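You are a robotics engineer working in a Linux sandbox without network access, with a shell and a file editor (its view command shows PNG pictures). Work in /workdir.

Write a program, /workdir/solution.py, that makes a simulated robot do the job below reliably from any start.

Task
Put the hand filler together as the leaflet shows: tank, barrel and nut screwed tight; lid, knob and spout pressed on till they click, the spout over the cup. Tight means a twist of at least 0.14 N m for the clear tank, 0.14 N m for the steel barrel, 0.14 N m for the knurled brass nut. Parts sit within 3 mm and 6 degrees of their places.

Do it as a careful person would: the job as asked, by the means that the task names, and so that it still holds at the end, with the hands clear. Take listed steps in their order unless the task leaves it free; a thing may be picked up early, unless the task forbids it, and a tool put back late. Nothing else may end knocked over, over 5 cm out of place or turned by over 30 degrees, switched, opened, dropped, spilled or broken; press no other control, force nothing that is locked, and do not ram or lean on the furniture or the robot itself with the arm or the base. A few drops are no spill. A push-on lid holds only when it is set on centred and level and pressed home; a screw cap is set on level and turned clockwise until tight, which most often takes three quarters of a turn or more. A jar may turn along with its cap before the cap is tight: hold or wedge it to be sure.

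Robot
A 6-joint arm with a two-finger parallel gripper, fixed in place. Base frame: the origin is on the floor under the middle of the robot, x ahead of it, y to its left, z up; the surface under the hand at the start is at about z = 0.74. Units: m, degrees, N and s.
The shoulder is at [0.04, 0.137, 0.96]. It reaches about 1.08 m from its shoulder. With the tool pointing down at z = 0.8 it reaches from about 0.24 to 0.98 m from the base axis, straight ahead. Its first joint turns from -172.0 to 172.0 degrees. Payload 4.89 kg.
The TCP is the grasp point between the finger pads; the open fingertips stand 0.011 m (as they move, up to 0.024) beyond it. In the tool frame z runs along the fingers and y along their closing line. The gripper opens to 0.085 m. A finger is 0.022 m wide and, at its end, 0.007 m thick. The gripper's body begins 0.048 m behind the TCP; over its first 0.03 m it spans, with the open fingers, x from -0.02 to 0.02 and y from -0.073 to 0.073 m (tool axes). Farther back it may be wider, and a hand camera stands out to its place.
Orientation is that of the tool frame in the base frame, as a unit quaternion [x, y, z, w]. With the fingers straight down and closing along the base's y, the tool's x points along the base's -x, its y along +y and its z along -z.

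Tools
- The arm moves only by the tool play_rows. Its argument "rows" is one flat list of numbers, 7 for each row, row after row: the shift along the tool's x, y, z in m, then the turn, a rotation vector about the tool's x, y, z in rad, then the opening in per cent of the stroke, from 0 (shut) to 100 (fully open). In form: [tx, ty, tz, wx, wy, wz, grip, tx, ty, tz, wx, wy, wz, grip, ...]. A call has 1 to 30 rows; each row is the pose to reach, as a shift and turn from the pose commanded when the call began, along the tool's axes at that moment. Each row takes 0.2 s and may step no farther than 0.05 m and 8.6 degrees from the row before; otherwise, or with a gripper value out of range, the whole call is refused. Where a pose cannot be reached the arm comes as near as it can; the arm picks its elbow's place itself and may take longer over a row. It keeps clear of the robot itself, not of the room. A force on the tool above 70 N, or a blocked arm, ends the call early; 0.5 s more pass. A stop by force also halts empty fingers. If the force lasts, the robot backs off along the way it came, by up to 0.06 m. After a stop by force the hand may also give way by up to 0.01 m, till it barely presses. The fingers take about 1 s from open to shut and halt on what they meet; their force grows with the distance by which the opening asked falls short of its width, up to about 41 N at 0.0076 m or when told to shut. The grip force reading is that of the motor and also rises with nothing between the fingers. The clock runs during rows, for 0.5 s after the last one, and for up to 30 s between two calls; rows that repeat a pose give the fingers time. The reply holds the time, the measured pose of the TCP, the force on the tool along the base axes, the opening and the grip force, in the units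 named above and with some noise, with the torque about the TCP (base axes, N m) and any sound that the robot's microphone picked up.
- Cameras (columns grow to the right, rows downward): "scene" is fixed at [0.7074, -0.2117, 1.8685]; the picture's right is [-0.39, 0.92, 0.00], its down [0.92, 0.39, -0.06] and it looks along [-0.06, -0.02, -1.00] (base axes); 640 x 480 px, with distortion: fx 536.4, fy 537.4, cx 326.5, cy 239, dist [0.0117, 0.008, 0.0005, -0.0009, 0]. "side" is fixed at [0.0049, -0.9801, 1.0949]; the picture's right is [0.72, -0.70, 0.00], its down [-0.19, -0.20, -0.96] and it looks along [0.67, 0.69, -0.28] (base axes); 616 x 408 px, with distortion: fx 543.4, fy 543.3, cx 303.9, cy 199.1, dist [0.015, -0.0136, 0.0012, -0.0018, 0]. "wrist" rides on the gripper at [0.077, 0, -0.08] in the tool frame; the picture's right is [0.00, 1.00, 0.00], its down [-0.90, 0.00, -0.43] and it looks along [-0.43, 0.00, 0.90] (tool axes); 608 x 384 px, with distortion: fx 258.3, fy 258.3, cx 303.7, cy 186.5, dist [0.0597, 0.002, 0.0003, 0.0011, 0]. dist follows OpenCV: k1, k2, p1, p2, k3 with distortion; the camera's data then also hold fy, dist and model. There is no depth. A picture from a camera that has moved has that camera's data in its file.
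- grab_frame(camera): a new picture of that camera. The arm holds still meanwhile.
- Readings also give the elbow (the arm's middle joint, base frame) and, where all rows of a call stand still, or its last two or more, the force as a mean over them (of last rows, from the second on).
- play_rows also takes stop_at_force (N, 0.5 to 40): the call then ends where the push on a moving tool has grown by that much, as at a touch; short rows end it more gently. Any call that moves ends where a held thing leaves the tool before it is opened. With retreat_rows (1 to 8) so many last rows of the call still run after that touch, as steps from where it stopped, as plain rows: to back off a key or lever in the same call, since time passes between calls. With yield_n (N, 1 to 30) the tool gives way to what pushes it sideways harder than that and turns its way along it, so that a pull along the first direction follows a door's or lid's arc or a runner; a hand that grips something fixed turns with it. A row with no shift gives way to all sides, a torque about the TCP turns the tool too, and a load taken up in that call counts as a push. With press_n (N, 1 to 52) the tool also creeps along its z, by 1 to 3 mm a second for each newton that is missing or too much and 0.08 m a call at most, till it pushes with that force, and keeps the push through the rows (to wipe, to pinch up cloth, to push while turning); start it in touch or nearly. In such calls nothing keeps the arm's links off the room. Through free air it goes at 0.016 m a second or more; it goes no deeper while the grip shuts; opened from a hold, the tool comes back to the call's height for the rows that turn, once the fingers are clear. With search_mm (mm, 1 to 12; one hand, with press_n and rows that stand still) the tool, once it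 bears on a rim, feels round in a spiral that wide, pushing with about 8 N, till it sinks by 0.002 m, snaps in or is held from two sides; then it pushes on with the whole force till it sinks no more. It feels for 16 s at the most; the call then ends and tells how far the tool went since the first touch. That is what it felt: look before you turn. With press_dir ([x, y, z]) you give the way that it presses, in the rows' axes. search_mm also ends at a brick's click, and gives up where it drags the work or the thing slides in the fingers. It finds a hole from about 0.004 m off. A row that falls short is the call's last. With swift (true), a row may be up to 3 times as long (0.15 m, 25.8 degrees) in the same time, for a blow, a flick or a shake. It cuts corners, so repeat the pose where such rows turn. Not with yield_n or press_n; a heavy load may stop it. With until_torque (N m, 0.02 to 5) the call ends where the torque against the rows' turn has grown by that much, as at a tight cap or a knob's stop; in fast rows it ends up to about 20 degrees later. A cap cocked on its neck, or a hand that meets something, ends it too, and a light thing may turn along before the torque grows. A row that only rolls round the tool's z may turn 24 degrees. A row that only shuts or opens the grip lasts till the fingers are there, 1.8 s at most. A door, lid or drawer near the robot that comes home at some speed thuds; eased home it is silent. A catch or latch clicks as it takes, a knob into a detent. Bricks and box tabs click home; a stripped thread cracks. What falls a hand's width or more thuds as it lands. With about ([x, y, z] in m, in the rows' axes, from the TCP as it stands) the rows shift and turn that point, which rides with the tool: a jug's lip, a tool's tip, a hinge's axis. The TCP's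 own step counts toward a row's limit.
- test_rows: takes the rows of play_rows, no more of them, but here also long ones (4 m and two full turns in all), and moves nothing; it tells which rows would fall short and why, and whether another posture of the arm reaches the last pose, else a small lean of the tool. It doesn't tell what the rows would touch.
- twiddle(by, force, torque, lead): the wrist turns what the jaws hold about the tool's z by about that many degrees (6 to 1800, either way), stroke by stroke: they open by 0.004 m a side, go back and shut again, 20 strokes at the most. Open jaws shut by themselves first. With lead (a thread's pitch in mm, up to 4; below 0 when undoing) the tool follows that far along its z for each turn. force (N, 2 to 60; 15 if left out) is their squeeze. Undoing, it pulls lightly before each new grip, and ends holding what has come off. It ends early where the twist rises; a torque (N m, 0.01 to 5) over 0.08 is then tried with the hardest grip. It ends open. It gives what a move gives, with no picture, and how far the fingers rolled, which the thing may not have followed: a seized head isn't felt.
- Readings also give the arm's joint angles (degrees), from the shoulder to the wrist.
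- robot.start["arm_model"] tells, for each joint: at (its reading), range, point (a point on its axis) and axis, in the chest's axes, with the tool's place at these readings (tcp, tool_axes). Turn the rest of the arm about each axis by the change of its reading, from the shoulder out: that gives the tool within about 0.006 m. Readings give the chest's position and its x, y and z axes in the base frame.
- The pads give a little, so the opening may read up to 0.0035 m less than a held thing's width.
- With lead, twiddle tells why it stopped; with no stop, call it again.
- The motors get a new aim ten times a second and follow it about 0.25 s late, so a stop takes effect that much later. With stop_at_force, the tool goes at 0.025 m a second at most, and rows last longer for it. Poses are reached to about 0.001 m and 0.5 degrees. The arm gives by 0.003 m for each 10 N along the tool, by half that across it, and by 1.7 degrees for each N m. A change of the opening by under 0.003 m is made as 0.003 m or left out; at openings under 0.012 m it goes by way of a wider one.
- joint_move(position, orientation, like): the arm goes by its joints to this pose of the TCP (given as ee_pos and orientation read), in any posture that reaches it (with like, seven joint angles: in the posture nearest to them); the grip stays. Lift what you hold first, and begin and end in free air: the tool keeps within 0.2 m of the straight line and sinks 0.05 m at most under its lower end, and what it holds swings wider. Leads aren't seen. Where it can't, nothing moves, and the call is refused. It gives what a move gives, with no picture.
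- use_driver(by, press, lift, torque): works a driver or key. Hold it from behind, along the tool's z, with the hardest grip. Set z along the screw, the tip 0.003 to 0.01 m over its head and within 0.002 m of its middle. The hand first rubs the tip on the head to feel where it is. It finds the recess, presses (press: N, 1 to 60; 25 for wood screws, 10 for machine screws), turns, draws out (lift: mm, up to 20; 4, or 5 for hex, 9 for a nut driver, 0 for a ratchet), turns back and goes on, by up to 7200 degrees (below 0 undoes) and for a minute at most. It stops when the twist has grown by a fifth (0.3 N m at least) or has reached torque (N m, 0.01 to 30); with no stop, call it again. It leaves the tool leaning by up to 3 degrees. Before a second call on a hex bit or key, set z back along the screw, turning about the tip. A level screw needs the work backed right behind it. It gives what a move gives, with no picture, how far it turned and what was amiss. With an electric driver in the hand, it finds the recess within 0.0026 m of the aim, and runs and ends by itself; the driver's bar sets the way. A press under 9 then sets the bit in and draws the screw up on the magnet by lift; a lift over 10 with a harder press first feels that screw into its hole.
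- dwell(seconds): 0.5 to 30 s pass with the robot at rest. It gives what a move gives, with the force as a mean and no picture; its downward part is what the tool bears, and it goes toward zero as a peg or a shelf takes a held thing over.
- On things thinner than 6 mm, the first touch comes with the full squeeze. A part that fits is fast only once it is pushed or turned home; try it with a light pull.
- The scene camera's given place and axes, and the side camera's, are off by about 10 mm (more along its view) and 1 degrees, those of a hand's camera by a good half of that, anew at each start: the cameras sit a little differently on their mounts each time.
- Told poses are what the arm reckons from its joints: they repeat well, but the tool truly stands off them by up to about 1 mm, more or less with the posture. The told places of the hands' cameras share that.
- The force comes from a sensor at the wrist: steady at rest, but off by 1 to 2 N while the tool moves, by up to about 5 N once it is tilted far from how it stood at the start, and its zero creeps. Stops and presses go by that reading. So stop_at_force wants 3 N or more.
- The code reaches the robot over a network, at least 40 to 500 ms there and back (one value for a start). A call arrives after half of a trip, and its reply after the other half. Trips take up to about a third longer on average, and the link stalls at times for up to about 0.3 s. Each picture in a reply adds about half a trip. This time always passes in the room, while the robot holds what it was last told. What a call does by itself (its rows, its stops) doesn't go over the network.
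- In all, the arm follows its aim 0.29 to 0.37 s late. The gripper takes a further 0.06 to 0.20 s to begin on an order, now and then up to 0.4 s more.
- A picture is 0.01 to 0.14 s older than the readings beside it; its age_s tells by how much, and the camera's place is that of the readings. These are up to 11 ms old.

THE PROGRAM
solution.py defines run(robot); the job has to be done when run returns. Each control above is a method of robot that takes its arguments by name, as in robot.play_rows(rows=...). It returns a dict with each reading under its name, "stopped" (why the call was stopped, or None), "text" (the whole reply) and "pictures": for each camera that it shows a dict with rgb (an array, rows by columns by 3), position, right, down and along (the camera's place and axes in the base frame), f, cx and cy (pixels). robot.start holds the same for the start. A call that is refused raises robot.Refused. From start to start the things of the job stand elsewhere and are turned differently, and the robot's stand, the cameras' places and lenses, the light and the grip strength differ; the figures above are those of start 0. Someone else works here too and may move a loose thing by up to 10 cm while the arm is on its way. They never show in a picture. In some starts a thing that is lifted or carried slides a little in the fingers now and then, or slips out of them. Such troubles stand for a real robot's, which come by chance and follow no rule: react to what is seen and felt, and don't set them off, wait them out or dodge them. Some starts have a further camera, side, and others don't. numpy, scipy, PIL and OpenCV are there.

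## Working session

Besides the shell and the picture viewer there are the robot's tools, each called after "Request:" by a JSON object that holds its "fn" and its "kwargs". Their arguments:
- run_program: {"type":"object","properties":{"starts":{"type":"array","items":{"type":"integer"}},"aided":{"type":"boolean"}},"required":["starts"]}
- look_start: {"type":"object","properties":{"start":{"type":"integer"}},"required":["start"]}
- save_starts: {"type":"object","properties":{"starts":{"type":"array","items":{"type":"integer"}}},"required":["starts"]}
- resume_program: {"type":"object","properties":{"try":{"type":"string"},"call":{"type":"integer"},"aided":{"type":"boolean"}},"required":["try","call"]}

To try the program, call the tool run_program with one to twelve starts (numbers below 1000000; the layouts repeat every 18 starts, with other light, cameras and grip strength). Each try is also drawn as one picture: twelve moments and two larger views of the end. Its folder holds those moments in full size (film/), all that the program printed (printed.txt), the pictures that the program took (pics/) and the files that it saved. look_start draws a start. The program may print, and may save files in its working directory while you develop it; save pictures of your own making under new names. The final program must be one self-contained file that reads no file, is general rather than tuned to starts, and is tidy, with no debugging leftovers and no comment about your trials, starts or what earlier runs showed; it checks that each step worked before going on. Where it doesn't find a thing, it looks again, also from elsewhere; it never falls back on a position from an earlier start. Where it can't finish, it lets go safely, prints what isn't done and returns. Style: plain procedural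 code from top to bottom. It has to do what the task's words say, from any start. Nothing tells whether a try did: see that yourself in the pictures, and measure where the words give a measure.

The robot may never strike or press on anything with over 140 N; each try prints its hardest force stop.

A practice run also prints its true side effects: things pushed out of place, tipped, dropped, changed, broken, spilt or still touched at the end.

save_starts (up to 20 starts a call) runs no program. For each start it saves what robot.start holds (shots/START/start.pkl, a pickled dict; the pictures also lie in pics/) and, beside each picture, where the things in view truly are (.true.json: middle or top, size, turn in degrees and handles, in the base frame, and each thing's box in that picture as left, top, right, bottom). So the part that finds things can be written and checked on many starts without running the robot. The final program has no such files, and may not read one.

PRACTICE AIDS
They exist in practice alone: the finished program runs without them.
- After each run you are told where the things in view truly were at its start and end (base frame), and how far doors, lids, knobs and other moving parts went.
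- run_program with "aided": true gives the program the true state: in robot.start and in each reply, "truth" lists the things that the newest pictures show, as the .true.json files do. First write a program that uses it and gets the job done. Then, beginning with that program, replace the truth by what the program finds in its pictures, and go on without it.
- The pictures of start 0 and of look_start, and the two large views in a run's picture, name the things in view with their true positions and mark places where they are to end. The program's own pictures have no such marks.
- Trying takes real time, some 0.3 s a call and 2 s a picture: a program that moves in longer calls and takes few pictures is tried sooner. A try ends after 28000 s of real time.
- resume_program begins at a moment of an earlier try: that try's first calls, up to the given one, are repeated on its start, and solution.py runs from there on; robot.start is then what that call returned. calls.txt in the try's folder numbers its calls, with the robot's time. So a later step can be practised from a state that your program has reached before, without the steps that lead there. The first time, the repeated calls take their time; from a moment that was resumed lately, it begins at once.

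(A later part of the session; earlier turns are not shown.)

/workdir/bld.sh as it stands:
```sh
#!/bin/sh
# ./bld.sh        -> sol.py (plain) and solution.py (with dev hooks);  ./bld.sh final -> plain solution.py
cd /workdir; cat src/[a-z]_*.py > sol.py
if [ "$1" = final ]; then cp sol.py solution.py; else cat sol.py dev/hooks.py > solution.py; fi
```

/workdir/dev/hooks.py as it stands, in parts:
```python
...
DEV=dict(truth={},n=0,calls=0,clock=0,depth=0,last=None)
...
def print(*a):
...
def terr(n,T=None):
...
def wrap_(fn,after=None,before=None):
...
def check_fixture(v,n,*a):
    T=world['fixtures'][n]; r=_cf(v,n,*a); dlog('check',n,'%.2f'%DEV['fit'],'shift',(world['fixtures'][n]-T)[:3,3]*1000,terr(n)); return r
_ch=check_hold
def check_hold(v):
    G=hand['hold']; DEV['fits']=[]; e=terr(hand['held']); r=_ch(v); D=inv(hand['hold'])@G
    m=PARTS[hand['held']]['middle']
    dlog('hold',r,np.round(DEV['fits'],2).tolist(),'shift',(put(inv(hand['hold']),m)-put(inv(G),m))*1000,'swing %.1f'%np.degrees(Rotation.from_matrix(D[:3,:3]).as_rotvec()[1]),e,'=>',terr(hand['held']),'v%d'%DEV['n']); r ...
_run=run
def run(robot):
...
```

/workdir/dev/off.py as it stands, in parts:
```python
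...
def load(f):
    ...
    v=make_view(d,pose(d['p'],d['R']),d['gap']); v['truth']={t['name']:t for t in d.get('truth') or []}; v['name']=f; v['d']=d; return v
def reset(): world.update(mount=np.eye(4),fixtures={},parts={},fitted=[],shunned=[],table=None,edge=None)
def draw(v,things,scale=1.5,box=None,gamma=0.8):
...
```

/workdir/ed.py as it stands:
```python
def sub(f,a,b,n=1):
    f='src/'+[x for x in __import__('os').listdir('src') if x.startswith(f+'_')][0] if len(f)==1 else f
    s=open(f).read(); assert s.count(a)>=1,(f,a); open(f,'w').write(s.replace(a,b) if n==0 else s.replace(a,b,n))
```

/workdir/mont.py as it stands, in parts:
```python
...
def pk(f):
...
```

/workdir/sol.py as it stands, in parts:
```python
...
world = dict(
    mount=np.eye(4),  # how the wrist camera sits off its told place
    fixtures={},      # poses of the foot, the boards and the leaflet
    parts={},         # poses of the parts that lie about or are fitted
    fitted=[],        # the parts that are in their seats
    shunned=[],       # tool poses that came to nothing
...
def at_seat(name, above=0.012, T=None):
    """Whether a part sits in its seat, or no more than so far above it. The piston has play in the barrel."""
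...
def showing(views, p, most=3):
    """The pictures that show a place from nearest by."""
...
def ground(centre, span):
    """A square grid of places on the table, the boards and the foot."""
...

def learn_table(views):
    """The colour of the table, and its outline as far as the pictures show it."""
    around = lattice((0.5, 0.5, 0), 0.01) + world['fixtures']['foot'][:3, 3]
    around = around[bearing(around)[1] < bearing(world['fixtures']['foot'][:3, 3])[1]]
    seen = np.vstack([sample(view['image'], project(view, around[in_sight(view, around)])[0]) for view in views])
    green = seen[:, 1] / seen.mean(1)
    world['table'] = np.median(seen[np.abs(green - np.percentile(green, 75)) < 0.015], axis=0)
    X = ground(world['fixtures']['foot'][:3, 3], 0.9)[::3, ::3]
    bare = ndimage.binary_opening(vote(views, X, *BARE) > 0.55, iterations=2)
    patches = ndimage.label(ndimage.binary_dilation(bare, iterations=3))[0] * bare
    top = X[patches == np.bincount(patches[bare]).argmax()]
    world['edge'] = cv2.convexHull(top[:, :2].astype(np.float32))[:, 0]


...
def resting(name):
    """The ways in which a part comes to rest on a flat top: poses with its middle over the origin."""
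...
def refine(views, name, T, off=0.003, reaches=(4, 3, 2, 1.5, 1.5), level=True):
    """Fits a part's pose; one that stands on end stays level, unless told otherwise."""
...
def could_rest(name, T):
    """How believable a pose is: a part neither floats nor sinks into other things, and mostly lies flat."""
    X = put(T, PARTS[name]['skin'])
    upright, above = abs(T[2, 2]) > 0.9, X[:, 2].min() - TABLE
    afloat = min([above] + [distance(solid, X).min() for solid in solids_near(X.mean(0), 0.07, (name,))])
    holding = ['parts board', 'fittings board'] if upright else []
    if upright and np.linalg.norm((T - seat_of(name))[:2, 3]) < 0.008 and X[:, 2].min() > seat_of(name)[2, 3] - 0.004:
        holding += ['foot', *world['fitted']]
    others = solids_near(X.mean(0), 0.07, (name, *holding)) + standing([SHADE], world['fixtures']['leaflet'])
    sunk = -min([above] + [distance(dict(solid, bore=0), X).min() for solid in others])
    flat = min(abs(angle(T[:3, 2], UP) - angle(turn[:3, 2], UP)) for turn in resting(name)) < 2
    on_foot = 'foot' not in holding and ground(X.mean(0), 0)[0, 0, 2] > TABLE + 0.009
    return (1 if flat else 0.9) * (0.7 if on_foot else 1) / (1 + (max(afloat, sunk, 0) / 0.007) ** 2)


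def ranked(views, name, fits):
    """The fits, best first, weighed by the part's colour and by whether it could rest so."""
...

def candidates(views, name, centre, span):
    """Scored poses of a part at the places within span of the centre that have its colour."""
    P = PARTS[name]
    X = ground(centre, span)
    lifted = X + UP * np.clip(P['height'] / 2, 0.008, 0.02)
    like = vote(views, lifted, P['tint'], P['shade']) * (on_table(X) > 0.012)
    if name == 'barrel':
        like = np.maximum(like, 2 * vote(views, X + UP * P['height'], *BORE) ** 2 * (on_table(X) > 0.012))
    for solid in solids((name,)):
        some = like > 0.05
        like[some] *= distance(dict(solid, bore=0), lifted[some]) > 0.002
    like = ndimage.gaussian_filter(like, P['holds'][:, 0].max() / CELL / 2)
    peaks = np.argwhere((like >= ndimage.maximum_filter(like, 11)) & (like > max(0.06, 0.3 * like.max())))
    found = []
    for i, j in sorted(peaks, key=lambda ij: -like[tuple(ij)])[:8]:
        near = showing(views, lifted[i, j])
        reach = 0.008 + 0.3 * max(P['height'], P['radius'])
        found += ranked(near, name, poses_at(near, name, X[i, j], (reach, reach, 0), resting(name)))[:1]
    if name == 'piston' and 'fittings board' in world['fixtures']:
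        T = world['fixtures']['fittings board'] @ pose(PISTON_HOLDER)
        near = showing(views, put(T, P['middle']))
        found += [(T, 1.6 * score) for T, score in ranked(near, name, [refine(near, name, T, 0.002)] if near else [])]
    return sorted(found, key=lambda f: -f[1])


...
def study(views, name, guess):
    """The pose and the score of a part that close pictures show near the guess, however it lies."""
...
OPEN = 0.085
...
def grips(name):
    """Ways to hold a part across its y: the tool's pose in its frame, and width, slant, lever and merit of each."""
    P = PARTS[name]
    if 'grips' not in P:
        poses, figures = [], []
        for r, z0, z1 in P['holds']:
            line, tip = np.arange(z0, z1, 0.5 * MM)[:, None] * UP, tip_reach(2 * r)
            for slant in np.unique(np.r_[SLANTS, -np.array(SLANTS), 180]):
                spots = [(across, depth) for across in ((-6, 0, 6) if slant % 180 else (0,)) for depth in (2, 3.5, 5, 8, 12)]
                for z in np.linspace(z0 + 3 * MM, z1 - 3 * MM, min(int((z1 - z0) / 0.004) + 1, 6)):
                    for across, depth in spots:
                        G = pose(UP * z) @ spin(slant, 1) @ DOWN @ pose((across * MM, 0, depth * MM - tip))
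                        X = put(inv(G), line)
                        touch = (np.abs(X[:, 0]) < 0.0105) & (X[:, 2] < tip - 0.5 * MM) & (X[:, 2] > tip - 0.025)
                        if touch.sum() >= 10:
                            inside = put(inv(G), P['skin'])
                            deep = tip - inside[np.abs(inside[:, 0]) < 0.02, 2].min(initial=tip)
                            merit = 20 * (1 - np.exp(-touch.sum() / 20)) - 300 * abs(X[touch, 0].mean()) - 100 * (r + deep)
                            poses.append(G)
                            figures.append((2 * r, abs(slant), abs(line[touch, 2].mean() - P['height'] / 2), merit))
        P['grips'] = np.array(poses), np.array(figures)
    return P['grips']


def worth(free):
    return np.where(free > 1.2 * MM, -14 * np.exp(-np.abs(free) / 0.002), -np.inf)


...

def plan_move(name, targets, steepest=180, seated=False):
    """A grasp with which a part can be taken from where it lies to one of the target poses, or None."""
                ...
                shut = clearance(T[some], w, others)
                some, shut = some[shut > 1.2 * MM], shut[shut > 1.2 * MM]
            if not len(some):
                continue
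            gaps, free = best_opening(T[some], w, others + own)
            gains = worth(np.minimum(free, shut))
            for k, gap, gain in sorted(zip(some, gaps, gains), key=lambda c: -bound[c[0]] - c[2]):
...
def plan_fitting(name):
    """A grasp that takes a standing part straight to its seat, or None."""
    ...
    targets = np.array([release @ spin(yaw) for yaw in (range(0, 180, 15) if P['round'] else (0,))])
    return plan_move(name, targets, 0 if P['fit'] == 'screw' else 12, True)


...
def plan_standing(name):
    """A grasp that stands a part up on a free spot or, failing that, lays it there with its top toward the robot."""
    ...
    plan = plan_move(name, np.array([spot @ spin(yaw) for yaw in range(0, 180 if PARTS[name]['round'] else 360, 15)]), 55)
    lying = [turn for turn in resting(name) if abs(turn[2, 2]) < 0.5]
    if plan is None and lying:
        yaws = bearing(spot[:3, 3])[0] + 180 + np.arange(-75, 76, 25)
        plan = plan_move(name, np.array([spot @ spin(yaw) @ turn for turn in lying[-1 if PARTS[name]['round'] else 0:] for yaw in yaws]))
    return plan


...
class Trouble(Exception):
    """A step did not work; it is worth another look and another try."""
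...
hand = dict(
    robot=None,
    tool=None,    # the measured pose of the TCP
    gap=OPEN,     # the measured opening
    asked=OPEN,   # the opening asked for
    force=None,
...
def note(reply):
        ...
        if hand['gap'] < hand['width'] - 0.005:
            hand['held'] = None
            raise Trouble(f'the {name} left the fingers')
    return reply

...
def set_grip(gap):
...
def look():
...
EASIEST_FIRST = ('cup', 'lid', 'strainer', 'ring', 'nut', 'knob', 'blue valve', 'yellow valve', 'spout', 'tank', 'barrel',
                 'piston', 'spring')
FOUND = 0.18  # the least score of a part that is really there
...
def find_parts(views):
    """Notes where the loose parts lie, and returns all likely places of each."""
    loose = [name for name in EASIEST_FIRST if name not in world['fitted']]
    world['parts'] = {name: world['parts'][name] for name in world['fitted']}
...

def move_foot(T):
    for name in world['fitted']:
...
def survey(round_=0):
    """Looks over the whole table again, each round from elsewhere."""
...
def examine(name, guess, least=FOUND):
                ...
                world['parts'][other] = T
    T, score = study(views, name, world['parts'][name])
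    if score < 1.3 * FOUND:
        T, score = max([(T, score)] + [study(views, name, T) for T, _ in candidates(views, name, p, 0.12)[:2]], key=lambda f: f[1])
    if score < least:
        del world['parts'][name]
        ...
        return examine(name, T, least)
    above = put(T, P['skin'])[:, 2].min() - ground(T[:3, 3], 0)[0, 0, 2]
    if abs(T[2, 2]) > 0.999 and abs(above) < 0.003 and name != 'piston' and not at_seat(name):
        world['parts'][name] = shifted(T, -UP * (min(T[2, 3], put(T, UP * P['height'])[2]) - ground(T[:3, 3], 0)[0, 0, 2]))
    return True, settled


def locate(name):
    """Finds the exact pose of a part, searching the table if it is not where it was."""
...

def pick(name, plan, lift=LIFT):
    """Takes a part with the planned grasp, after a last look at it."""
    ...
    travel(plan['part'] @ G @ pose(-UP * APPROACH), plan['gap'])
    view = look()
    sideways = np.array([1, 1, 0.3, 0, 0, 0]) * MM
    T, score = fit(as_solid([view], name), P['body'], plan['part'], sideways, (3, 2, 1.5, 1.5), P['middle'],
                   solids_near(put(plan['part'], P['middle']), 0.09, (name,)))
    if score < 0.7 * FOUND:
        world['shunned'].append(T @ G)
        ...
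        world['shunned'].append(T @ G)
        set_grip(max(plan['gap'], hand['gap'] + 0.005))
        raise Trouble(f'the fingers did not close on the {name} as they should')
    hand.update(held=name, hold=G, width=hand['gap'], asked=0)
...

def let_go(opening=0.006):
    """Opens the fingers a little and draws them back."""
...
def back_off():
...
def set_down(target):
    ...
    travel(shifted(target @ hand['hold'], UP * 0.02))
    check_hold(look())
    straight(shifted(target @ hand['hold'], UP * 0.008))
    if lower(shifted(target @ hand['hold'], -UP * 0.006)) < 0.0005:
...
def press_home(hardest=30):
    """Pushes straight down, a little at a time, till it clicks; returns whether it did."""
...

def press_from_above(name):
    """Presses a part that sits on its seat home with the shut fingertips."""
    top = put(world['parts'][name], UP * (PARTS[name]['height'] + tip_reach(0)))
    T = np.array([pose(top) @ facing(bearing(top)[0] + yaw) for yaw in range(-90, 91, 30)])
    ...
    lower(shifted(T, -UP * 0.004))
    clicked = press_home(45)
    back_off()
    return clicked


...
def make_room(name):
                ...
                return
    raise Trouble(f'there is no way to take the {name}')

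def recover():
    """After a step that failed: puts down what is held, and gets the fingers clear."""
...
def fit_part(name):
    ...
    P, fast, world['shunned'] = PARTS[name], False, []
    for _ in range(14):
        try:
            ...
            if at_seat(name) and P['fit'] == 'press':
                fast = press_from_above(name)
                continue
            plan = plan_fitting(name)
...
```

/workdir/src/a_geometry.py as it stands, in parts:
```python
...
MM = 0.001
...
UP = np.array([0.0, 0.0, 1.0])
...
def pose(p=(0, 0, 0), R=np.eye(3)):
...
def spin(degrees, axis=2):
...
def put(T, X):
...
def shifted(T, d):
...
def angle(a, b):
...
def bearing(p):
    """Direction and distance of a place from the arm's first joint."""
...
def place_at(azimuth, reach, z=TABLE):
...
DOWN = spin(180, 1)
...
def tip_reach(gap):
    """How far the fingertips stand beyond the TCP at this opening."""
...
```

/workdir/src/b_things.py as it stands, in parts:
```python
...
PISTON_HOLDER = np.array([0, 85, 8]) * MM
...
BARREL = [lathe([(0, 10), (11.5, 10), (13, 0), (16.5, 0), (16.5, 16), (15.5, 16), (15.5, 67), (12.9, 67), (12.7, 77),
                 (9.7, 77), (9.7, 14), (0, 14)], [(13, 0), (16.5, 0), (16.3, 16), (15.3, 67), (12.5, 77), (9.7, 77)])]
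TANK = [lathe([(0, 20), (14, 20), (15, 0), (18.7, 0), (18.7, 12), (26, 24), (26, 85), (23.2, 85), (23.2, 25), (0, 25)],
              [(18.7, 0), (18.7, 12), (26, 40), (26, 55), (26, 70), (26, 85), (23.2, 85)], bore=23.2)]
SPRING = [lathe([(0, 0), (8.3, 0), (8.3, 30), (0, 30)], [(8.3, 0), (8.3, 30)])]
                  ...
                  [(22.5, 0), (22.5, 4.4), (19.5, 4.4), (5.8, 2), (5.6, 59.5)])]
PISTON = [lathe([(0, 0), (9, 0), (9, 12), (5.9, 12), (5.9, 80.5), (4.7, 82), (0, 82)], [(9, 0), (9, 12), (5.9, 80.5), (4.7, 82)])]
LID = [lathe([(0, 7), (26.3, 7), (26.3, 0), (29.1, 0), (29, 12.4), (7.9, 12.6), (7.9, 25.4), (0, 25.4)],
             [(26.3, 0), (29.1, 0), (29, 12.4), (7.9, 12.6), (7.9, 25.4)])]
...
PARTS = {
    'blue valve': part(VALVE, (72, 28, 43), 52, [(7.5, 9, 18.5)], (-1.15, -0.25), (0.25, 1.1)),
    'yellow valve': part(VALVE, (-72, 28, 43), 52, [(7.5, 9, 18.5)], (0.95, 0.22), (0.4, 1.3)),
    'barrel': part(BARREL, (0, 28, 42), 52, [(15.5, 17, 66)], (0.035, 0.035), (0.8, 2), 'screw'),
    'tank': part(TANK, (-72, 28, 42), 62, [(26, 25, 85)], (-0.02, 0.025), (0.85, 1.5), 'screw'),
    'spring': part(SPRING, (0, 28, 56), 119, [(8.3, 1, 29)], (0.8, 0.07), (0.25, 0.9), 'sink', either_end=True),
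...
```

```bash
cd /workdir && python - <<'E'
from ed import sub
def cut(f,a,b,new=''):
    f='src/'+[x for x in __import__('os').listdir('src') if x.startswith(f+'_')][0]
    s=open(f).read(); i=s.index(a); j=s.index(b,i); open(f,'w').write(s[:i]+new+s[j:])
sub('b',"(12.5, 77), (9.7, 77)])]","(12.5, 77), (9.7, 77)], contrast=0.06)]")
sub('b',"(23.2, 85)], bore=23.2)]","(23.2, 85)], bore=23.2, contrast=0.035)]")
sub('b',"[(9, 0), (9, 12), (5.9, 80.5), (4.7, 82)])]","\n                [(9, 0), (9, 12), (5.9, 80.5), (4.7, 82)], contrast=0.06)]")
sub('b',"(0, 82)], \n","(0, 82)],\n")
sub('c',"    table=None, ","    doubted=[],       # places where the part in hand was thought to be, and could not be taken\n    table=None, ")
sub('d',"""    return (1 if flat else 0.9) * (0.7 if on_foot else 1) / (1""","""    doubts = sum(other == name and np.linalg.norm(p - put(T, PARTS[name]['middle'])) < 0.015 for other, p in world['doubted'])
    return (1 if flat else 0.9) * (0.7 if on_foot else 1) * 0.8 ** doubts / (1""")
cut('d',"    if name == 'piston' and 'fittings board'","    return sorted(found","""    for T in expected:
        near = showing(views, put(T, P['middle']))
        found += [(T, 1.5 * score) for T, score in ranked(near, name, [refine(near, name, T, 0.002)])] if near else [(T, 0.25)]
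""")
sub('d','''def candidates(views, name, centre, span):
    """Scored poses of a part at the places within span of the centre that have its colour."""''','''def candidates(views, name, centre, span, expected=()):
    """Scored poses of a part: where it is expected, and at the places within span of the centre that have its colour."""''')
cut('g',"    loose = [name for name in EASIEST_FIRST","def move_foot",'''    before, foot = world['parts'], world['fixtures']['foot']
    world['parts'] = {name: before[name] for name in world['fitted']}
    places = {}
    for name in EASIEST_FIRST:
        if name not in world['fitted']:
            expected = [before[name]] if name in before else []
            if name == 'piston' and 'fittings board' in world['fixtures']:
                expected.append(world['fixtures']['fittings board'] @ pose(PISTON_HOLDER))
            places[name] = [T for T, score in candidates(views, name, foot[:3, 3], 0.76, expected) if score > 0.1]
            if places[name]:
                world['parts'][name] = places[name][0]
    return places


''')
cut('g',"    T, score = study(views, name, world['parts'][name])\n    if score < 1.3","    if score < least:",'''    T, score = study(views, name, guess)
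    if score < 1.5 * FOUND:
        others = [study(views, name, T) for T, _ in candidates(views, name, p, 0.12)[:2]]
        T, score = max([(T, score)] + [f for f in others if f[1] > 1.3 * score], key=lambda f: f[1])
''')
cut('g',"    above = put(T, P['skin'])[:, 2].min() - ground","    return True, settled\n\n\ndef locate",'''    if abs(T[2, 2]) > 0.999 and abs(grounded(name, T) - T)[2, 3] < 0.003 and name != 'piston' and not at_seat(name):
        world['parts'][name] = grounded(name, T)
''')
sub('d','''def learn_table(''','''def grounded(name, T):
    """The pose raised or lowered till the middle of the part's lowest side is level with the top under it."""
    P = PARTS[name]
    heights = put(T, P['skin'] if abs(T[2, 2]) < 0.999 else np.outer([0, P['height']], UP))[:, 2]
    return shifted(T, UP * (ground(put(T, P['middle']), 0)[0, 0, 2] - heights.min()))


def learn_table(''')
sub('f',"""            hand['held'] = None
            raise""","""            hand['held'] = None
            world['parts'][name] = grounded(name, world['parts'][name])
            raise""")
cut('g',"def check_hold","def let_go")
sub('g',"    check_hold(look())\n","")
sub('g',"""    view = look()
    if not check_fixture([view], 'foot'):
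        raise Trouble('the foot is not where it was')
    check_hold(view)
""","""    if not check_fixture([look()], 'foot'):
        recover()
        survey()
        raise Trouble('the foot is not where it was')
""")
sub('g',"""        set_grip(max(plan['gap'], hand['gap'] + 0.005))
""","""        doubt(name)
        set_grip(max(plan['gap'], hand['gap'] + 0.005))
""")
sub('g',"""    raise Trouble(f'there is no way to take the {name}')""","""    doubt(name)
    raise Trouble(f'there is no way to take the {name}')""")
sub('g','''def pick(name''','''def doubt(name):
    world['doubted'].append((name, put(world['parts'][name], PARTS[name]['middle'])))


def pick(name''')
sub('g',"""    clicked = press_home(45)
    back_off()
    return clicked
""","""    press_home(45)
    back_off()
""")
sub('g',"                fast = press_from_above(name)\n","                press_from_above(name)\n                fast = True\n")
sub('g',"range(14)","range(20)")
sub('c',"# places where the part in hand was thought to be, and could not be taken","# names and places of parts that seemed to be there but could not be taken")
# end-on grips and a last resort with less room
sub('e',"""        P['grips'] = np.array(poses)""","""        for depth in (-2, 1, 4, 8) if P['height'] < OPEN - 0.006 else ():
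            poses.append(pose(P['middle']) @ spin(90, 1) @ DOWN @ spin(90) @ pose(UP * (depth * MM - tip_reach(P['height']))))
            figures.append((P['height'], 90, 0, 0.5 * depth - 8))
        P['grips'] = np.array(poses)""")
sub('e','''"""Ways to hold a part across its y: the tool's pose in its frame, and width, slant, lever and merit of each."""''','''"""Ways to hold a part across its y or by its ends: the tool's pose in its frame; width, slant, lever and merit of each."""''')
sub('e',"""def worth(free):
    return np.where(free > 1.2 * MM,""","""def worth(free, least=1.2 * MM):
    return np.where(free > least,""")
sub('e',"steepest=180, seated=False):","steepest=180, seated=False, least=1.2 * MM):")
sub('e',"some[shut > 1.2 * MM], shut[shut > 1.2 * MM]","some[shut > least], shut[shut > least]")
sub('e',"worth(np.minimum(free, shut))","worth(np.minimum(free, shut), least)")
cut('e',"    lying = [turn for turn in resting(name) if abs","    return plan\n",'''    lying = [turn for turn in resting(name) if abs(turn[2, 2]) < 0.5]
    yaws = bearing(spot[:3, 3])[0] + 180 + np.arange(-75, 76, 25)
    targets = np.array([spot @ spin(yaw) @ turn for turn in lying[-1 if PARTS[name]['round'] else 0:] for yaw in yaws])
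    for least in (1.2 * MM, -0.5 * MM) if lying else ():
        plan = plan or plan_move(name, targets, least=least)
''')
s=open('dev/hooks.py').read(); i=s.index('_ch=check_hold'); j=s.index('_run=run')
s=s[:i]+"wrap_('aim_at_seat',lambda r,n,t:DEV.get('held'))\n_lk=look\ndef look():\n    v=_lk()\n    if hand['held']: DEV['held']='hold '+terr(hand['held'])+' v%d'%DEV['n']\n    return v\n"+s[j:]
open('dev/hooks.py','w').write(s)
sub('dev/off.py',"shunned=[],","shunned=[],doubted=[],")
E
./bld.sh; cat > t21.py <<'E'
from dev.off import *
def desc(p):
    if not p: return None
    T=p['part']@p['hold']; U=p['target']@p['hold']; G=p['hold']
    return 'merit %.1f slant %.0f w %.0f tilt %.0f>%.0f side %.1f r %.2f tgt %.0f'%(p['merit'],angle(G[:3,2],-UP),p['width']*1000,angle(T[:3,2],-UP),angle(U[:3,2],-UP),(p['gap']-p['width'])*500,bearing(T[:3,3])[1],angle(p['target'][:3,2],UP))
def W(d,*ns):
    d=glob.glob('runs/%s*'%d)[0]; world.update(pk(d+'/v%03d.pkl'%ns[-1])['world']); return [load(d+'/v%03d.pkl'%n) for n in ns]
if __name__=='__main__':
  W('026_start115',35); print(desc(plan_standing('barrel')))
  vs=W('026_start111',116,117); T,s=study(vs,'knob',world['parts']['knob']); print(s,angle(T[:3,2],UP)); world['parts']['knob']=T
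  p=plan_standing('knob'); print(desc(p)); world['parts']['knob']=p['target']; print(desc(plan_standing('knob')))
  vs=W('026_start114',72,73); G=world['parts']['piston']; print(study(vs,'piston',G)[1],[study(vs,'piston',T)[1] for T,_ in candidates(vs,'piston',G[:3,3],0.12)[:2]])
  vs=W('026_start109',119,120); print(study(vs,'spout',world['parts']['spout'])[1])
  O={**pk('o0.pkl'),**pk('o1.pkl')}; reset(); world.update(O['/workdir/runs/008_start49']); world['parts']={'spout':world['parts']['spout']}; print(desc(plan_standing('spout')))
  # every part, in every resting pose, in the open
  W('026_start108',16)
  for n in PARTS:
    for turn in resting(n):
        world['parts']={n:pose(place_at(-45,0.55))@spin(40)@turn}; msg=''
        for k in range(4):
            if plan_fitting(n): msg+=' FIT'; break
            p=plan_standing(n)
            if not p: msg+=' NONE'; break
            msg+=' >%.0f (%.0f)'%(angle(p['target'][:3,2],UP),p['merit']); world['parts'][n]=p['target']
        print(n,'%.0f'%angle(turn[:3,2],UP),msg,end=' | ')
    print()
E
OMP_NUM_THREADS=1 python t21.py
```

```text
merit -16.0 slant 90 w 31 tilt 40>1 side 3.0 r 1.05 tgt 91
0.49858751934542506 180.0
merit -6.6 slant 145 w 33 tilt 35>55 side 7.5 r 0.53 tgt 90
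merit -7.6 slant 55 w 33 tilt 35>55 side 7.5 r 0.53 tgt 0
0.23124190793647215 [np.float64(0.0913970085036133), np.float64(0.1434817140147027)]
0.013778375949139299
merit -31.1 slant 90 w 45 tilt 40>54 side 3.0 r 1.01 tgt 90
blue valve 0  FIT | blue valve 73  >0 (-10) FIT | blue valve 90  >0 (-21) FIT | blue valve 180  NONE | 
yellow valve 0  FIT | yellow valve 73  >0 (-10) FIT | yellow valve 90  >0 (-21) FIT | yellow valve 180  NONE | 
barrel 0  FIT | barrel 91  >0 (-7) FIT | barrel 180  >91 (-5) >0 (-4) FIT | 
tank 0  FIT | tank 90  >0 (-7) FIT | tank 180  >90 (-4) >0 (-4) FIT | 
spring 0  FIT | spring 90  >0 (-13) FIT | 
strainer 0  FIT | strainer 107  >0 (-18) FIT | strainer 180  >107 (-5) >0 (-10) FIT | 
piston 0  FIT | piston 93  >0 (-14) FIT | piston 180  >93 (-10) >0 (-11) FIT | 
lid 0  FIT | lid 180  NONE | 
nut 0  FIT | nut 91  >0 (-14) FIT | nut 180  >91 (-11) >0 (-11) FIT | 
ring 0  FIT | ring 90  >90 (9) >90 (10) >90 (10) >90 (10) | 
knob 0  FIT | knob 90  >0 (-10) FIT | knob 180  >90 (-7) >0 (-8) FIT | 
cup 0  FIT | cup 85  >0 (-10) FIT | cup 180  >85 (-30) >0 (-9) FIT | 
spout 0  FIT | spout 180  >90 (-7) >0 (-6) FIT | spout 90  >0 (-10) FIT | spout 90  >0 (-9) FIT | 
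```

```bash
cd /workdir && ls && wc -l src/*.py && cat src/a_geometry.py src/b_things.py
```

```text
bld.sh
cal.pkl
dev
ed.py
exp.py
lg.sh
mont.py
o0.pkl
o1.pkl
o1.txt
o2.txt
o_a.txt
o_b.txt
par.sh
pics
poses.pkl
res.py
runs
sc0.pkl
sc1.pkl
shots
sol.py
solution.py
src
start0
t1.py
t10.py
t11.py
t12.py
t13.py
t14.py
t2.py
t20.py
t21.py
t22.py
t22r.py
t3.py
t4.py
t5.py
t6.py
t7.py
t8.py
t8r.py
t9.py
v
vw.py
worlds.pkl
x.py
  247 src/a_geometry.py
   80 src/b_things.py
  189 src/c_vision.py
  236 src/d_finding.py
  256 src/e_planning.py
  112 src/f_motion.py
  409 src/g_job.py
 1529 total
"""Puts the hand filler together, part by part, in the order of its leaflet.

Every thing is found by fitting its outline to pictures of the wrist camera. Every grasp and path is
checked against those fitted shapes, and every step by the fingers' gap, the force, sound or a new look.
Shapes are written down in millimetres; everything else is in metres, and poses are 4 x 4 matrices.
"""
import cv2
import numpy as np
from scipy import ndimage
from scipy.spatial.transform import Rotation

MM = 0.001
TABLE = 0.74
UP = np.array([0.0, 0.0, 1.0])


# ---------------------------------------------------------------- poses

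def unit(v):
    return v / np.maximum(np.linalg.norm(v, axis=-1, keepdims=True), 1e-12)


def pose(p=(0, 0, 0), R=np.eye(3)):
    T = np.eye(4)
    T[:3, :3], T[:3, 3] = R, p
    return T


def nudge(d):
    """The pose of a shift d[:3] and a rotation vector d[3:]."""
    return pose(d[:3], cv2.Rodrigues(np.array(d[3:6], float))[0])


def spin(degrees, axis=2):
    return nudge(np.eye(6)[3 + axis] * np.radians(degrees))


def put(T, X):
    return X @ np.swapaxes(T[..., :3, :3], -1, -2) + (T[:3, 3] if T.ndim == 2 else T[..., None, :3, 3])


def inv(T):
    return pose(-T[:3, :3].T @ T[:3, 3], T[:3, :3].T)


def shifted(T, d):
    T = T.copy()
    T[..., :3, 3] += d
    return T


def angle(a, b):
    return np.degrees(np.arccos(np.clip((unit(a) * unit(b)).sum(-1), -1, 1)))


def bearing(p):
    """Direction and distance of a place from the arm's first joint."""
    x, y = p[..., 0] - BASE[0], p[..., 1] - BASE[1]
    return np.degrees(np.arctan2(y, x)), np.hypot(x, y)


def place_at(azimuth, reach, z=TABLE):
    a = np.radians(azimuth)
    return np.array([BASE[0] + reach * np.cos(a), BASE[1] + reach * np.sin(a), z])


def lattice(half, step):
    """Offsets on a grid that reaches half[k] to either side along each axis."""
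    axes = [np.arange(-round(h / step), round(h / step) + 1) * step for h in half]
    return np.stack(np.meshgrid(*axes, indexing='ij'), -1).reshape(-1, 3)


# ---------------------------------------------------------------- the arm

BASE = np.array([0.06, 0.0, 0.96])
UPPER, FORE, SIDE, WRIST, HAND = 0.425, 0.392, 0.134, 0.0998, 0.2421
LOW, HIGH = np.radians([[-106, -15, 10, -62, 33, -168], [168, 110, 148, 262, 147, 168]])
DOWN = spin(180, 1)
CAMERA = pose((0.077, 0, -0.08)) @ spin(-25.5, 1) @ spin(90)


def arm_points(q):
    """Elbow, end of the forearm and the two wrist crossings, for rows of joint angles."""
    pitch = q[:, 1] + q[:, 2] - q[:, 3]
    zero = 0 * pitch
    elbow = UPPER * np.c_[np.sin(q[:, 1]), zero, np.cos(q[:, 1])]
    fore = elbow + FORE * np.c_[np.sin(q[:, 1] + q[:, 2]), zero, np.cos(q[:, 1] + q[:, 2])]
    first = fore + [0, SIDE, 0]
    second = first + WRIST * np.c_[np.cos(pitch), zero, -np.sin(pitch)]
    swing = Rotation.from_euler('z', q[:, :1]).as_matrix()
    return BASE + np.stack([elbow, fore, first, second], 1) @ swing.transpose(0, 2, 1)


def forward(q):
    hand = np.c_[q[:, 1] + q[:, 2] - q[:, 3], np.pi / 2 - q[:, 4], -q[:, 5]]
    T = np.tile(np.eye(4), (len(q), 1, 1))
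    T[:, :3, :3] = (Rotation.from_euler('z', q[:, :1]) * Rotation.from_euler('YXZ', hand)).as_matrix() @ DOWN[:3, :3]
    T[:, :3, 3] = arm_points(q)[:, 3] + HAND * T[:, :3, 2]
    return T


def inverse(T):
    """Joint angles for tool poses, and whether each lies within the joints' ranges."""
    T = T.reshape(-1, 4, 4)
    W = T[:, :3, 3] - HAND * T[:, :3, 2] - BASE
    rho = np.maximum(np.hypot(W[:, 0], W[:, 1]), SIDE + 1e-6)
    q1 = np.arctan2(W[:, 1], W[:, 0]) - np.arcsin(SIDE / rho)
    M = Rotation.from_euler('z', -q1[:, None]).as_matrix() @ T[:, :3, :3] @ DOWN[:3, :3]
    pitch = np.arctan2(M[:, 0, 2], M[:, 2, 2])
    x, z = np.sqrt(rho ** 2 - SIDE ** 2) - WRIST * np.cos(pitch), W[:, 2] + WRIST * np.sin(pitch)
    q3 = np.arccos(np.clip((x * x + z * z - UPPER ** 2 - FORE ** 2) / (2 * UPPER * FORE), -1, 1))
    q2 = np.arctan2(x, z) - np.arctan2(FORE * np.sin(q3), UPPER + FORE * np.cos(q3))
    q5, q6 = np.pi / 2 + np.arcsin(np.clip(M[:, 1, 2], -1, 1)), -np.arctan2(M[:, 1, 0], M[:, 1, 1])
    q = np.c_[q1, q2, q3, q2 + q3 - pitch, q5, q6]
    return q, np.all((q > LOW) & (q < HIGH), axis=1)


def tip_reach(gap):
    """How far the fingertips stand beyond the TCP at this opening."""
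    return np.sqrt(0.0575 ** 2 - (gap / 2 - 0.0055) ** 2) - 0.033


def facing(yaw, pitch=0, roll=0):
    """The tool pointing down, with its camera toward the robot at yaw 0 and straight down at pitch 25.5."""
    return spin(yaw) @ spin(pitch, 1) @ spin(roll, 0) @ DOWN


def hand_balls(gap):
    """Fingers, linkage, palm and camera as balls (x, y, z, radius) in the tool frame."""
    y, z = gap / 2 / MM, tip_reach(gap) / MM
    finger = [(x, y + 3.6, z - s, 3.6) for x in (-7.4, -2.5, 2.5, 7.4) for s in (3.6, 8.5, 14, 20, 27, 34)]
    finger += [(x, y + t, z - 0.7, 0.7) for x in (-10.3, 0, 10.3) for t in (0.7, 6.3)]
    finger += [(x, y + t, z - s, r) for x in (-6, 6) for t, s, r in ((7, 20, 6.5), (8.5, 29, 8), (11, 38, 10), (14, 48, 13))]
    lean = np.radians(33) - np.arcsin((y - 5.5) / 57.5)
    knuckle = np.array([30.6 + 32 * np.cos(lean), -83.5 + 32 * np.sin(lean)])
    finger += [(x, *(k * np.array([y + 25, z - 51]) + (1 - k) * knuckle), 11) for x in (-6, 6) for k in (0, 0.33, 0.67, 1)]
    finger += [(x, *(k * np.array([y + 10, z - 48]) + (1 - k) * np.array([15, -78])), 11) for x in (-10, 10) for k in (0.2, 0.6)]
    finger += [(0, 38, -85, 22)]
    body = [(0, 0, -103, 42), (0, 0, -135, 46), (0, 0, -175, 48), (0, 0, -210, 50), (-38, 0, -112, 26),
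            (54, 0, -106, 16), (82, 0, -91, 26)]
    return np.array(finger + [(x, -y, z, r) for x, y, z, r in finger] + body) * MM


# ---------------------------------------------------------------- solids

def lathe(profile, rings=None, at=np.eye(4), bore=0, contrast=0.08):
    """A turned solid: its (radius, height) corners, and those of them that show as circles."""
    profile = np.array(profile, float) * MM
    rings = profile[profile[:, 0] > 0] if rings is None else np.array(rings, float).reshape(-1, 2) * MM
    points, ways = [np.zeros((0, 3))], [np.zeros((0, 3))]
    for k, (r, z) in enumerate(rings):
        a = np.linspace(0, 2 * np.pi, int(np.clip(r * 2 * np.pi / 0.0015, 24, 72)), endpoint=False) + k
        points.append(np.c_[r * np.cos(a), r * np.sin(a), 0 * a + z])
        ways.append(np.c_[-np.sin(a), np.cos(a), 0 * a])
    walls = [(max(r0, r1), z0, z1) for (r0, z0), (r1, z1) in zip(profile, profile[1:]) if z1 - z0 > 0.9 * MM]
    levels = np.vstack([np.linspace(a, b, int(abs(b[1] - a[1]) / 0.015) + 2) for a, b in zip(profile, profile[1:])])
    skin = [(r * np.cos(a), r * np.sin(a), z) for r, z in levels for a in np.arange(12) * np.pi / 6]
    return dict(T=at, profile=profile, walls=walls, bore=bore * MM, points=np.vstack(points), ways=np.vstack(ways),
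                skin=np.unique(skin, axis=0), contrast=contrast)


def tube(start, axis, length, r):
    return lathe([(0, 0), (r, 0), (r, length), (0, length)], [], pose(np.array(start) * MM) @ axis)


def block(x0, x1, y0, y1, z0, z1, step=3, at=np.eye(4)):
    """A box with sample points, step apart, on its upper and upright edges."""
    low, high = np.array([[x0, y0, z0], [x1, y1, z1]]) * MM
    half = (high - low) / 2
    points, ways = [], []
    for k in range(3):
        t = np.linspace(-1, 1, int(2 * half[k] / MM / step) + 2)[1:-1]
        for a, b in ((-1, -1), (-1, 1), (1, -1), (1, 1)):
            edge = np.roll(np.c_[t, 0 * t + a, 0 * t + b], k, axis=1)
            edge = edge[edge[:, 2] > -1]
            points.append(edge * half)
            ways.append(0 * edge + np.eye(3)[k])
    return dict(T=at @ pose((low + high) / 2), half=half, points=np.vstack(points), ways=np.vstack(ways),
                skin=lattice((1, 1, 1), 1) * half, contrast=0.08)


def standing(body, T):
    """The solids of a body that stands at T."""
    return [dict(solid, T=T @ solid['T']) for solid in body]


def skin(solids):
    return np.vstack([put(solid['T'], solid['skin']) for solid in solids])


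def beyond(*excess):
    """Signed distance from a box, given by how much a point exceeds its half sizes."""
    return np.sqrt(sum(np.maximum(e, 0) ** 2 for e in excess)) + np.minimum(np.maximum.reduce(excess), 0)


def distance(solid, X):
    x, y, z = np.moveaxis(put(inv(solid['T']), X), -1, 0)
    if 'half' in solid:
        return beyond(*(np.abs(c) - h for c, h in zip((x, y, z), solid['half'])))
    rho = np.hypot(x, y)
    inside = solid['bore'] - rho if solid['bore'] else -1.0
    return np.minimum.reduce([beyond(np.maximum(rho - r, inside), np.maximum(z0 - z, z - z1))
                              for r, z0, z1 in solid['walls']])


def hidden(solid, X, eye):
    """Which of the points X the solid hides from the eye."""
    T = inv(solid['T'])
    a = put(T, X)
    d = unit(put(T, eye) - a)
    if 'half' in solid:
        d, h = np.where(np.abs(d) < 1e-9, 1e-9, d), solid['half'] - 1e-4
        t0, t1 = (-h - a) / d, (h - a) / d
        return np.maximum(np.minimum(t0, t1).max(1), 0) < np.maximum(t0, t1).min(1)
    (r0, z0), (r1, z1) = solid['profile'][:-1].T, solid['profile'][1:].T
    dz = np.where(np.abs(z1 - z0) < 1e-6, 1e-6, z1 - z0)
    u, v = r0 + (r1 - r0) / dz * (a[:, 2:] - z0), (r1 - r0) / dz * d[:, 2:]
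    A = d[:, :1] ** 2 + d[:, 1:2] ** 2 - v * v + 1e-12
    B = a[:, :1] * d[:, :1] + a[:, 1:2] * d[:, 1:2] - u * v
    square = B * B - A * (a[:, :1] ** 2 + a[:, 1:2] ** 2 - u * u)
    t = (-B + np.sqrt(np.maximum(square, 0)) * np.array([-1, 1])[:, None, None]) / A
    s = (a[:, 2:] + t * d[:, 2:] - z0) / dz
    return ((square > 0) & (t > 0.8 * MM) & (s >= 0) & (s <= 1)).any((0, 2))


def outline(body, eye):
    """Points and directions of the edges of a body that can be seen from the eye."""
    points, ways = [], []
    for solid in body:
        X, D = [solid['points']], [solid['ways']]
        e = put(inv(solid['T']), eye)
        corners = solid.get('profile', [])
        for (r0, z0), (r1, z1) in zip(corners, corners[1:]):
            c = (r0 + (r1 - r0) / (z1 - z0) * (e[2] - z0)) / (np.hypot(e[0], e[1]) + 1e-9) if z1 - z0 > 2 * MM else 1
            if abs(c) < 0.97:
                t = np.linspace(0, 1, int((z1 - z0) / 0.0015) + 3)[1:-1, None]
                for a in np.arctan2(e[1], e[0]) + np.arccos(c) * np.array([-1, 1]):
                    u, v = np.array([[r0 * np.cos(a), r0 * np.sin(a), z0], [r1 * np.cos(a), r1 * np.sin(a), z1]])
                    X.append(u + t * (v - u))
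                    D.append(0 * t + unit(v - u))
        points.append(put(solid['T'], np.vstack(X)))
        ways.append(np.vstack(D) @ solid['T'][:3, :3].T)
    X, D = np.vstack(points), np.vstack(ways)
    for solid in body:
        seen = ~hidden(solid, X, eye)
        X, D = X[seen], D[seen]
    return X, D


# ---------------------------------------------------------------- the things of the job

def boss(x, y, z, r, height, hole=0):
    corners = [(r, 0), (r, height), (hole, height), (hole, 0)]
    return lathe(corners, corners[:3 if hole else 2], pose(np.array([x, y, z]) * MM))


def circle(x, y, z, r):
    return lathe([(r, -1), (r, 0)], [(r, 0)], pose(np.array([x, y, z]) * MM))


def holder(x, y, half, top, hole):
    return [block(x - half, x + half, y - half, y + half, 6, top), circle(x, y, top, hole)]


TRAY = [block(-130, 130, -140, 140, 0, 6, 999), block(-130, -126, -140, 140, 0, 10, 8), block(126, 130, -140, 140, 0, 10, 8),
        block(-130, 130, -140, -136, 0, 10, 8), block(-130, 130, 136, 140, 0, 10, 8)]
LEAN = spin(-28, 0)
SHADE = block(-216, 216, -3, 150, 0, 310, 999, LEAN)  # the leaflet with a margin, and the space that it hides
PISTON_HOLDER = np.array([0, 85, 8]) * MM

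FIXTURES = {
    'foot': [block(-110, 110, -70, 70, 0, 11), block(-100, 100, 3, 53, 11, 42), boss(-72, 28, 42, 13, 10, 5.4),
             boss(0, 28, 42, 10.2, 10, 5.4), boss(72, 28, 42, 9.3, 10, 5.5), circle(72, -34, 11, 17.8)],
    'parts board': TRAY + [boss(-65, 70, 6, 13.7, 7)] + holder(70, -85, 17, 18, 5.5),
    'fittings board': (TRAY + [boss(-80, 85, 6, 11, 7), boss(80, 85, 6, 9.5, 7)] + holder(0, 85, 18, 30, 9.8)
                       + holder(-80, 0, 17, 18, 9) + holder(-80, -85, 17, 18, 5.5)),
    'leaflet': [block(-210, 210, 0, 2, 1, 298, 6, LEAN), block(-210, 210, -1, 0, 0, 1, 6)],
}


def part(body, seat, mouth, holds, tint, shade, fit='set', round_=True, either_end=False):
    """seat: its bottom in the foot's frame; mouth: the height of its bottom where it first meets its seat;
    holds: the (radius, from, to) bands that the fingers may take; tint and shade: its colour and brightness."""
    outer = skin(body)
    height = outer[:, 2].max()
    return dict(body=body, seat=np.array(seat) * MM, mouth=mouth * MM, holds=np.array(holds) * MM, tint=np.array(tint),
                shade=shade, fit=fit, round=round_, either_end=either_end, skin=outer, height=height,
                middle=UP * height / 2, radius=np.hypot(outer[:, 0], outer[:, 1]).max())


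VALVE = [lathe([(0, 0), (4.1, 0), (5.1, 1.2), (5.1, 8.7), (7.5, 8.7), (7.5, 18.7), (2.7, 18.7), (2.7, 15), (0, 15)],
               [(4.1, 0), (7.5, 8.7), (7.5, 18.7), (2.7, 18.7)])]
BARREL = [lathe([(0, 10), (11.5, 10), (13, 0), (16.5, 0), (16.5, 16), (15.5, 16), (15.5, 67), (12.9, 67), (12.7, 77),
                 (9.7, 77), (9.7, 14), (0, 14)], [(13, 0), (16.5, 0), (16.3, 16), (15.3, 67), (12.5, 77), (9.7, 77)], contrast=0.06)]
TANK = [lathe([(0, 20), (14, 20), (15, 0), (18.7, 0), (18.7, 12), (26, 24), (26, 85), (23.2, 85), (23.2, 25), (0, 25)],
              [(18.7, 0), (18.7, 12), (26, 40), (26, 55), (26, 70), (26, 85), (23.2, 85)], bore=23.2, contrast=0.035)]
SPRING = [lathe([(0, 0), (8.3, 0), (8.3, 30), (0, 30)], [(8.3, 0), (8.3, 30)])]
STRAINER = [lathe([(0, 0), (22.5, 0), (22.5, 4.4), (19.5, 4.4), (19.5, 2), (5.8, 2), (5.8, 59.5), (0, 59.5)],
                  [(22.5, 0), (22.5, 4.4), (19.5, 4.4), (5.8, 2), (5.6, 59.5)])]
PISTON = [lathe([(0, 0), (9, 0), (9, 12), (5.9, 12), (5.9, 80.5), (4.7, 82), (0, 82)],
                [(9, 0), (9, 12), (5.9, 80.5), (4.7, 82)], contrast=0.06)]
LID = [lathe([(0, 7), (26.3, 7), (26.3, 0), (29.1, 0), (29, 12.4), (7.9, 12.6), (7.9, 25.4), (0, 25.4)],
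             [(26.3, 0), (29.1, 0), (29, 12.4), (7.9, 12.6), (7.9, 25.4)])]
NUT = [lathe([(6.1, 10), (13.5, 10), (13.5, 0), (18.9, 0), (18.5, 16), (6.1, 16), (6.1, 10)],
             [(6.1, 10), (13.5, 0), (18.9, 0), (18.45, 16), (6.1, 16)])]
RING = [lathe([(6.2, 0), (12, 0), (12, 12), (6.2, 12), (6.2, 0)], [(6.2, 0), (12, 0), (12, 12), (6.2, 12)])]
KNOB = [lathe([(0, 12), (6.1, 12), (6.1, 2), (8.2, 0), (16.7, 0), (16.6, 21.7), (0, 21.7)],
              [(6.1, 2), (8.2, 0), (16.7, 0), (16.6, 21.7)])]
CUP = [lathe([(0, 0), (16.7, 0), (18.4, 18), (20.1, 36), (17.7, 36), (14.7, 4), (0, 4)], [(16.7, 0), (20.1, 36), (17.7, 36), (14.7, 4)])]
SPOUT = [lathe([(0, 20), (11, 20), (11, 0), (15, 0), (15, 45), (0, 45)], [(11, 0), (15, 0), (15, 45)]),
         tube((0, -15, 36), spin(90, 0), 44, 2.7), tube((0, -62, 22), np.eye(4), 11, 2.6)]

PARTS = {
    'blue valve': part(VALVE, (72, 28, 43), 52, [(7.5, 9, 18.5)], (-1.15, -0.25), (0.25, 1.1)),
    'yellow valve': part(VALVE, (-72, 28, 43), 52, [(7.5, 9, 18.5)], (0.95, 0.22), (0.4, 1.3)),
    'barrel': part(BARREL, (0, 28, 42), 52, [(15.5, 17, 66)], (0.035, 0.035), (0.8, 2), 'screw'),
    'tank': part(TANK, (-72, 28, 42), 62, [(26, 25, 85)], (-0.02, 0.025), (0.85, 1.5), 'screw'),
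    'spring': part(SPRING, (0, 28, 56), 119, [(8.3, 1, 29)], (0.8, 0.07), (0.25, 0.9), 'sink', either_end=True),
    'strainer': part(STRAINER, (-72, 28, 66), 127, [(6, 8, 59)], (-0.17, 0.55), (0.2, 0.9)),
    'piston': part(PISTON, (0, 28, 86), 119, [(5.9, 20, 80)], (-0.02, 0.03), (0.3, 2)),
    'lid': part(LID, (-72, 28, 120), 127, [(7.9, 14, 25), (29.1, 0.5, 12)], (0.01, 0.02), (0.15, 0.52), 'press'),
    'nut': part(NUT, (0, 28, 109), 168, [(18.8, 0.5, 15.5)], (1.12, 0.18), (0.3, 1.4), 'screw'),
    'ring': part(RING, (0, 28, 125), 168, [(12, 0.5, 11.5)], (1.15, -0.47), (0.2, 0.9), either_end=True),
    'knob': part(KNOB, (0, 28, 156), 168, [(16.7, 0.5, 21)], (0.01, 0.02), (0.15, 0.52), 'press'),
    'cup': part(CUP, (72, -34, 7), 11, [(20, 29, 36)], (1.6, -0.2), (0.15, 1.0)),
    'spout': part(SPOUT, (72, 28, 42), 62, [(15, 1, 44)], (0.05, 0.025), (1.0, 2), 'press', round_=False),
}
```

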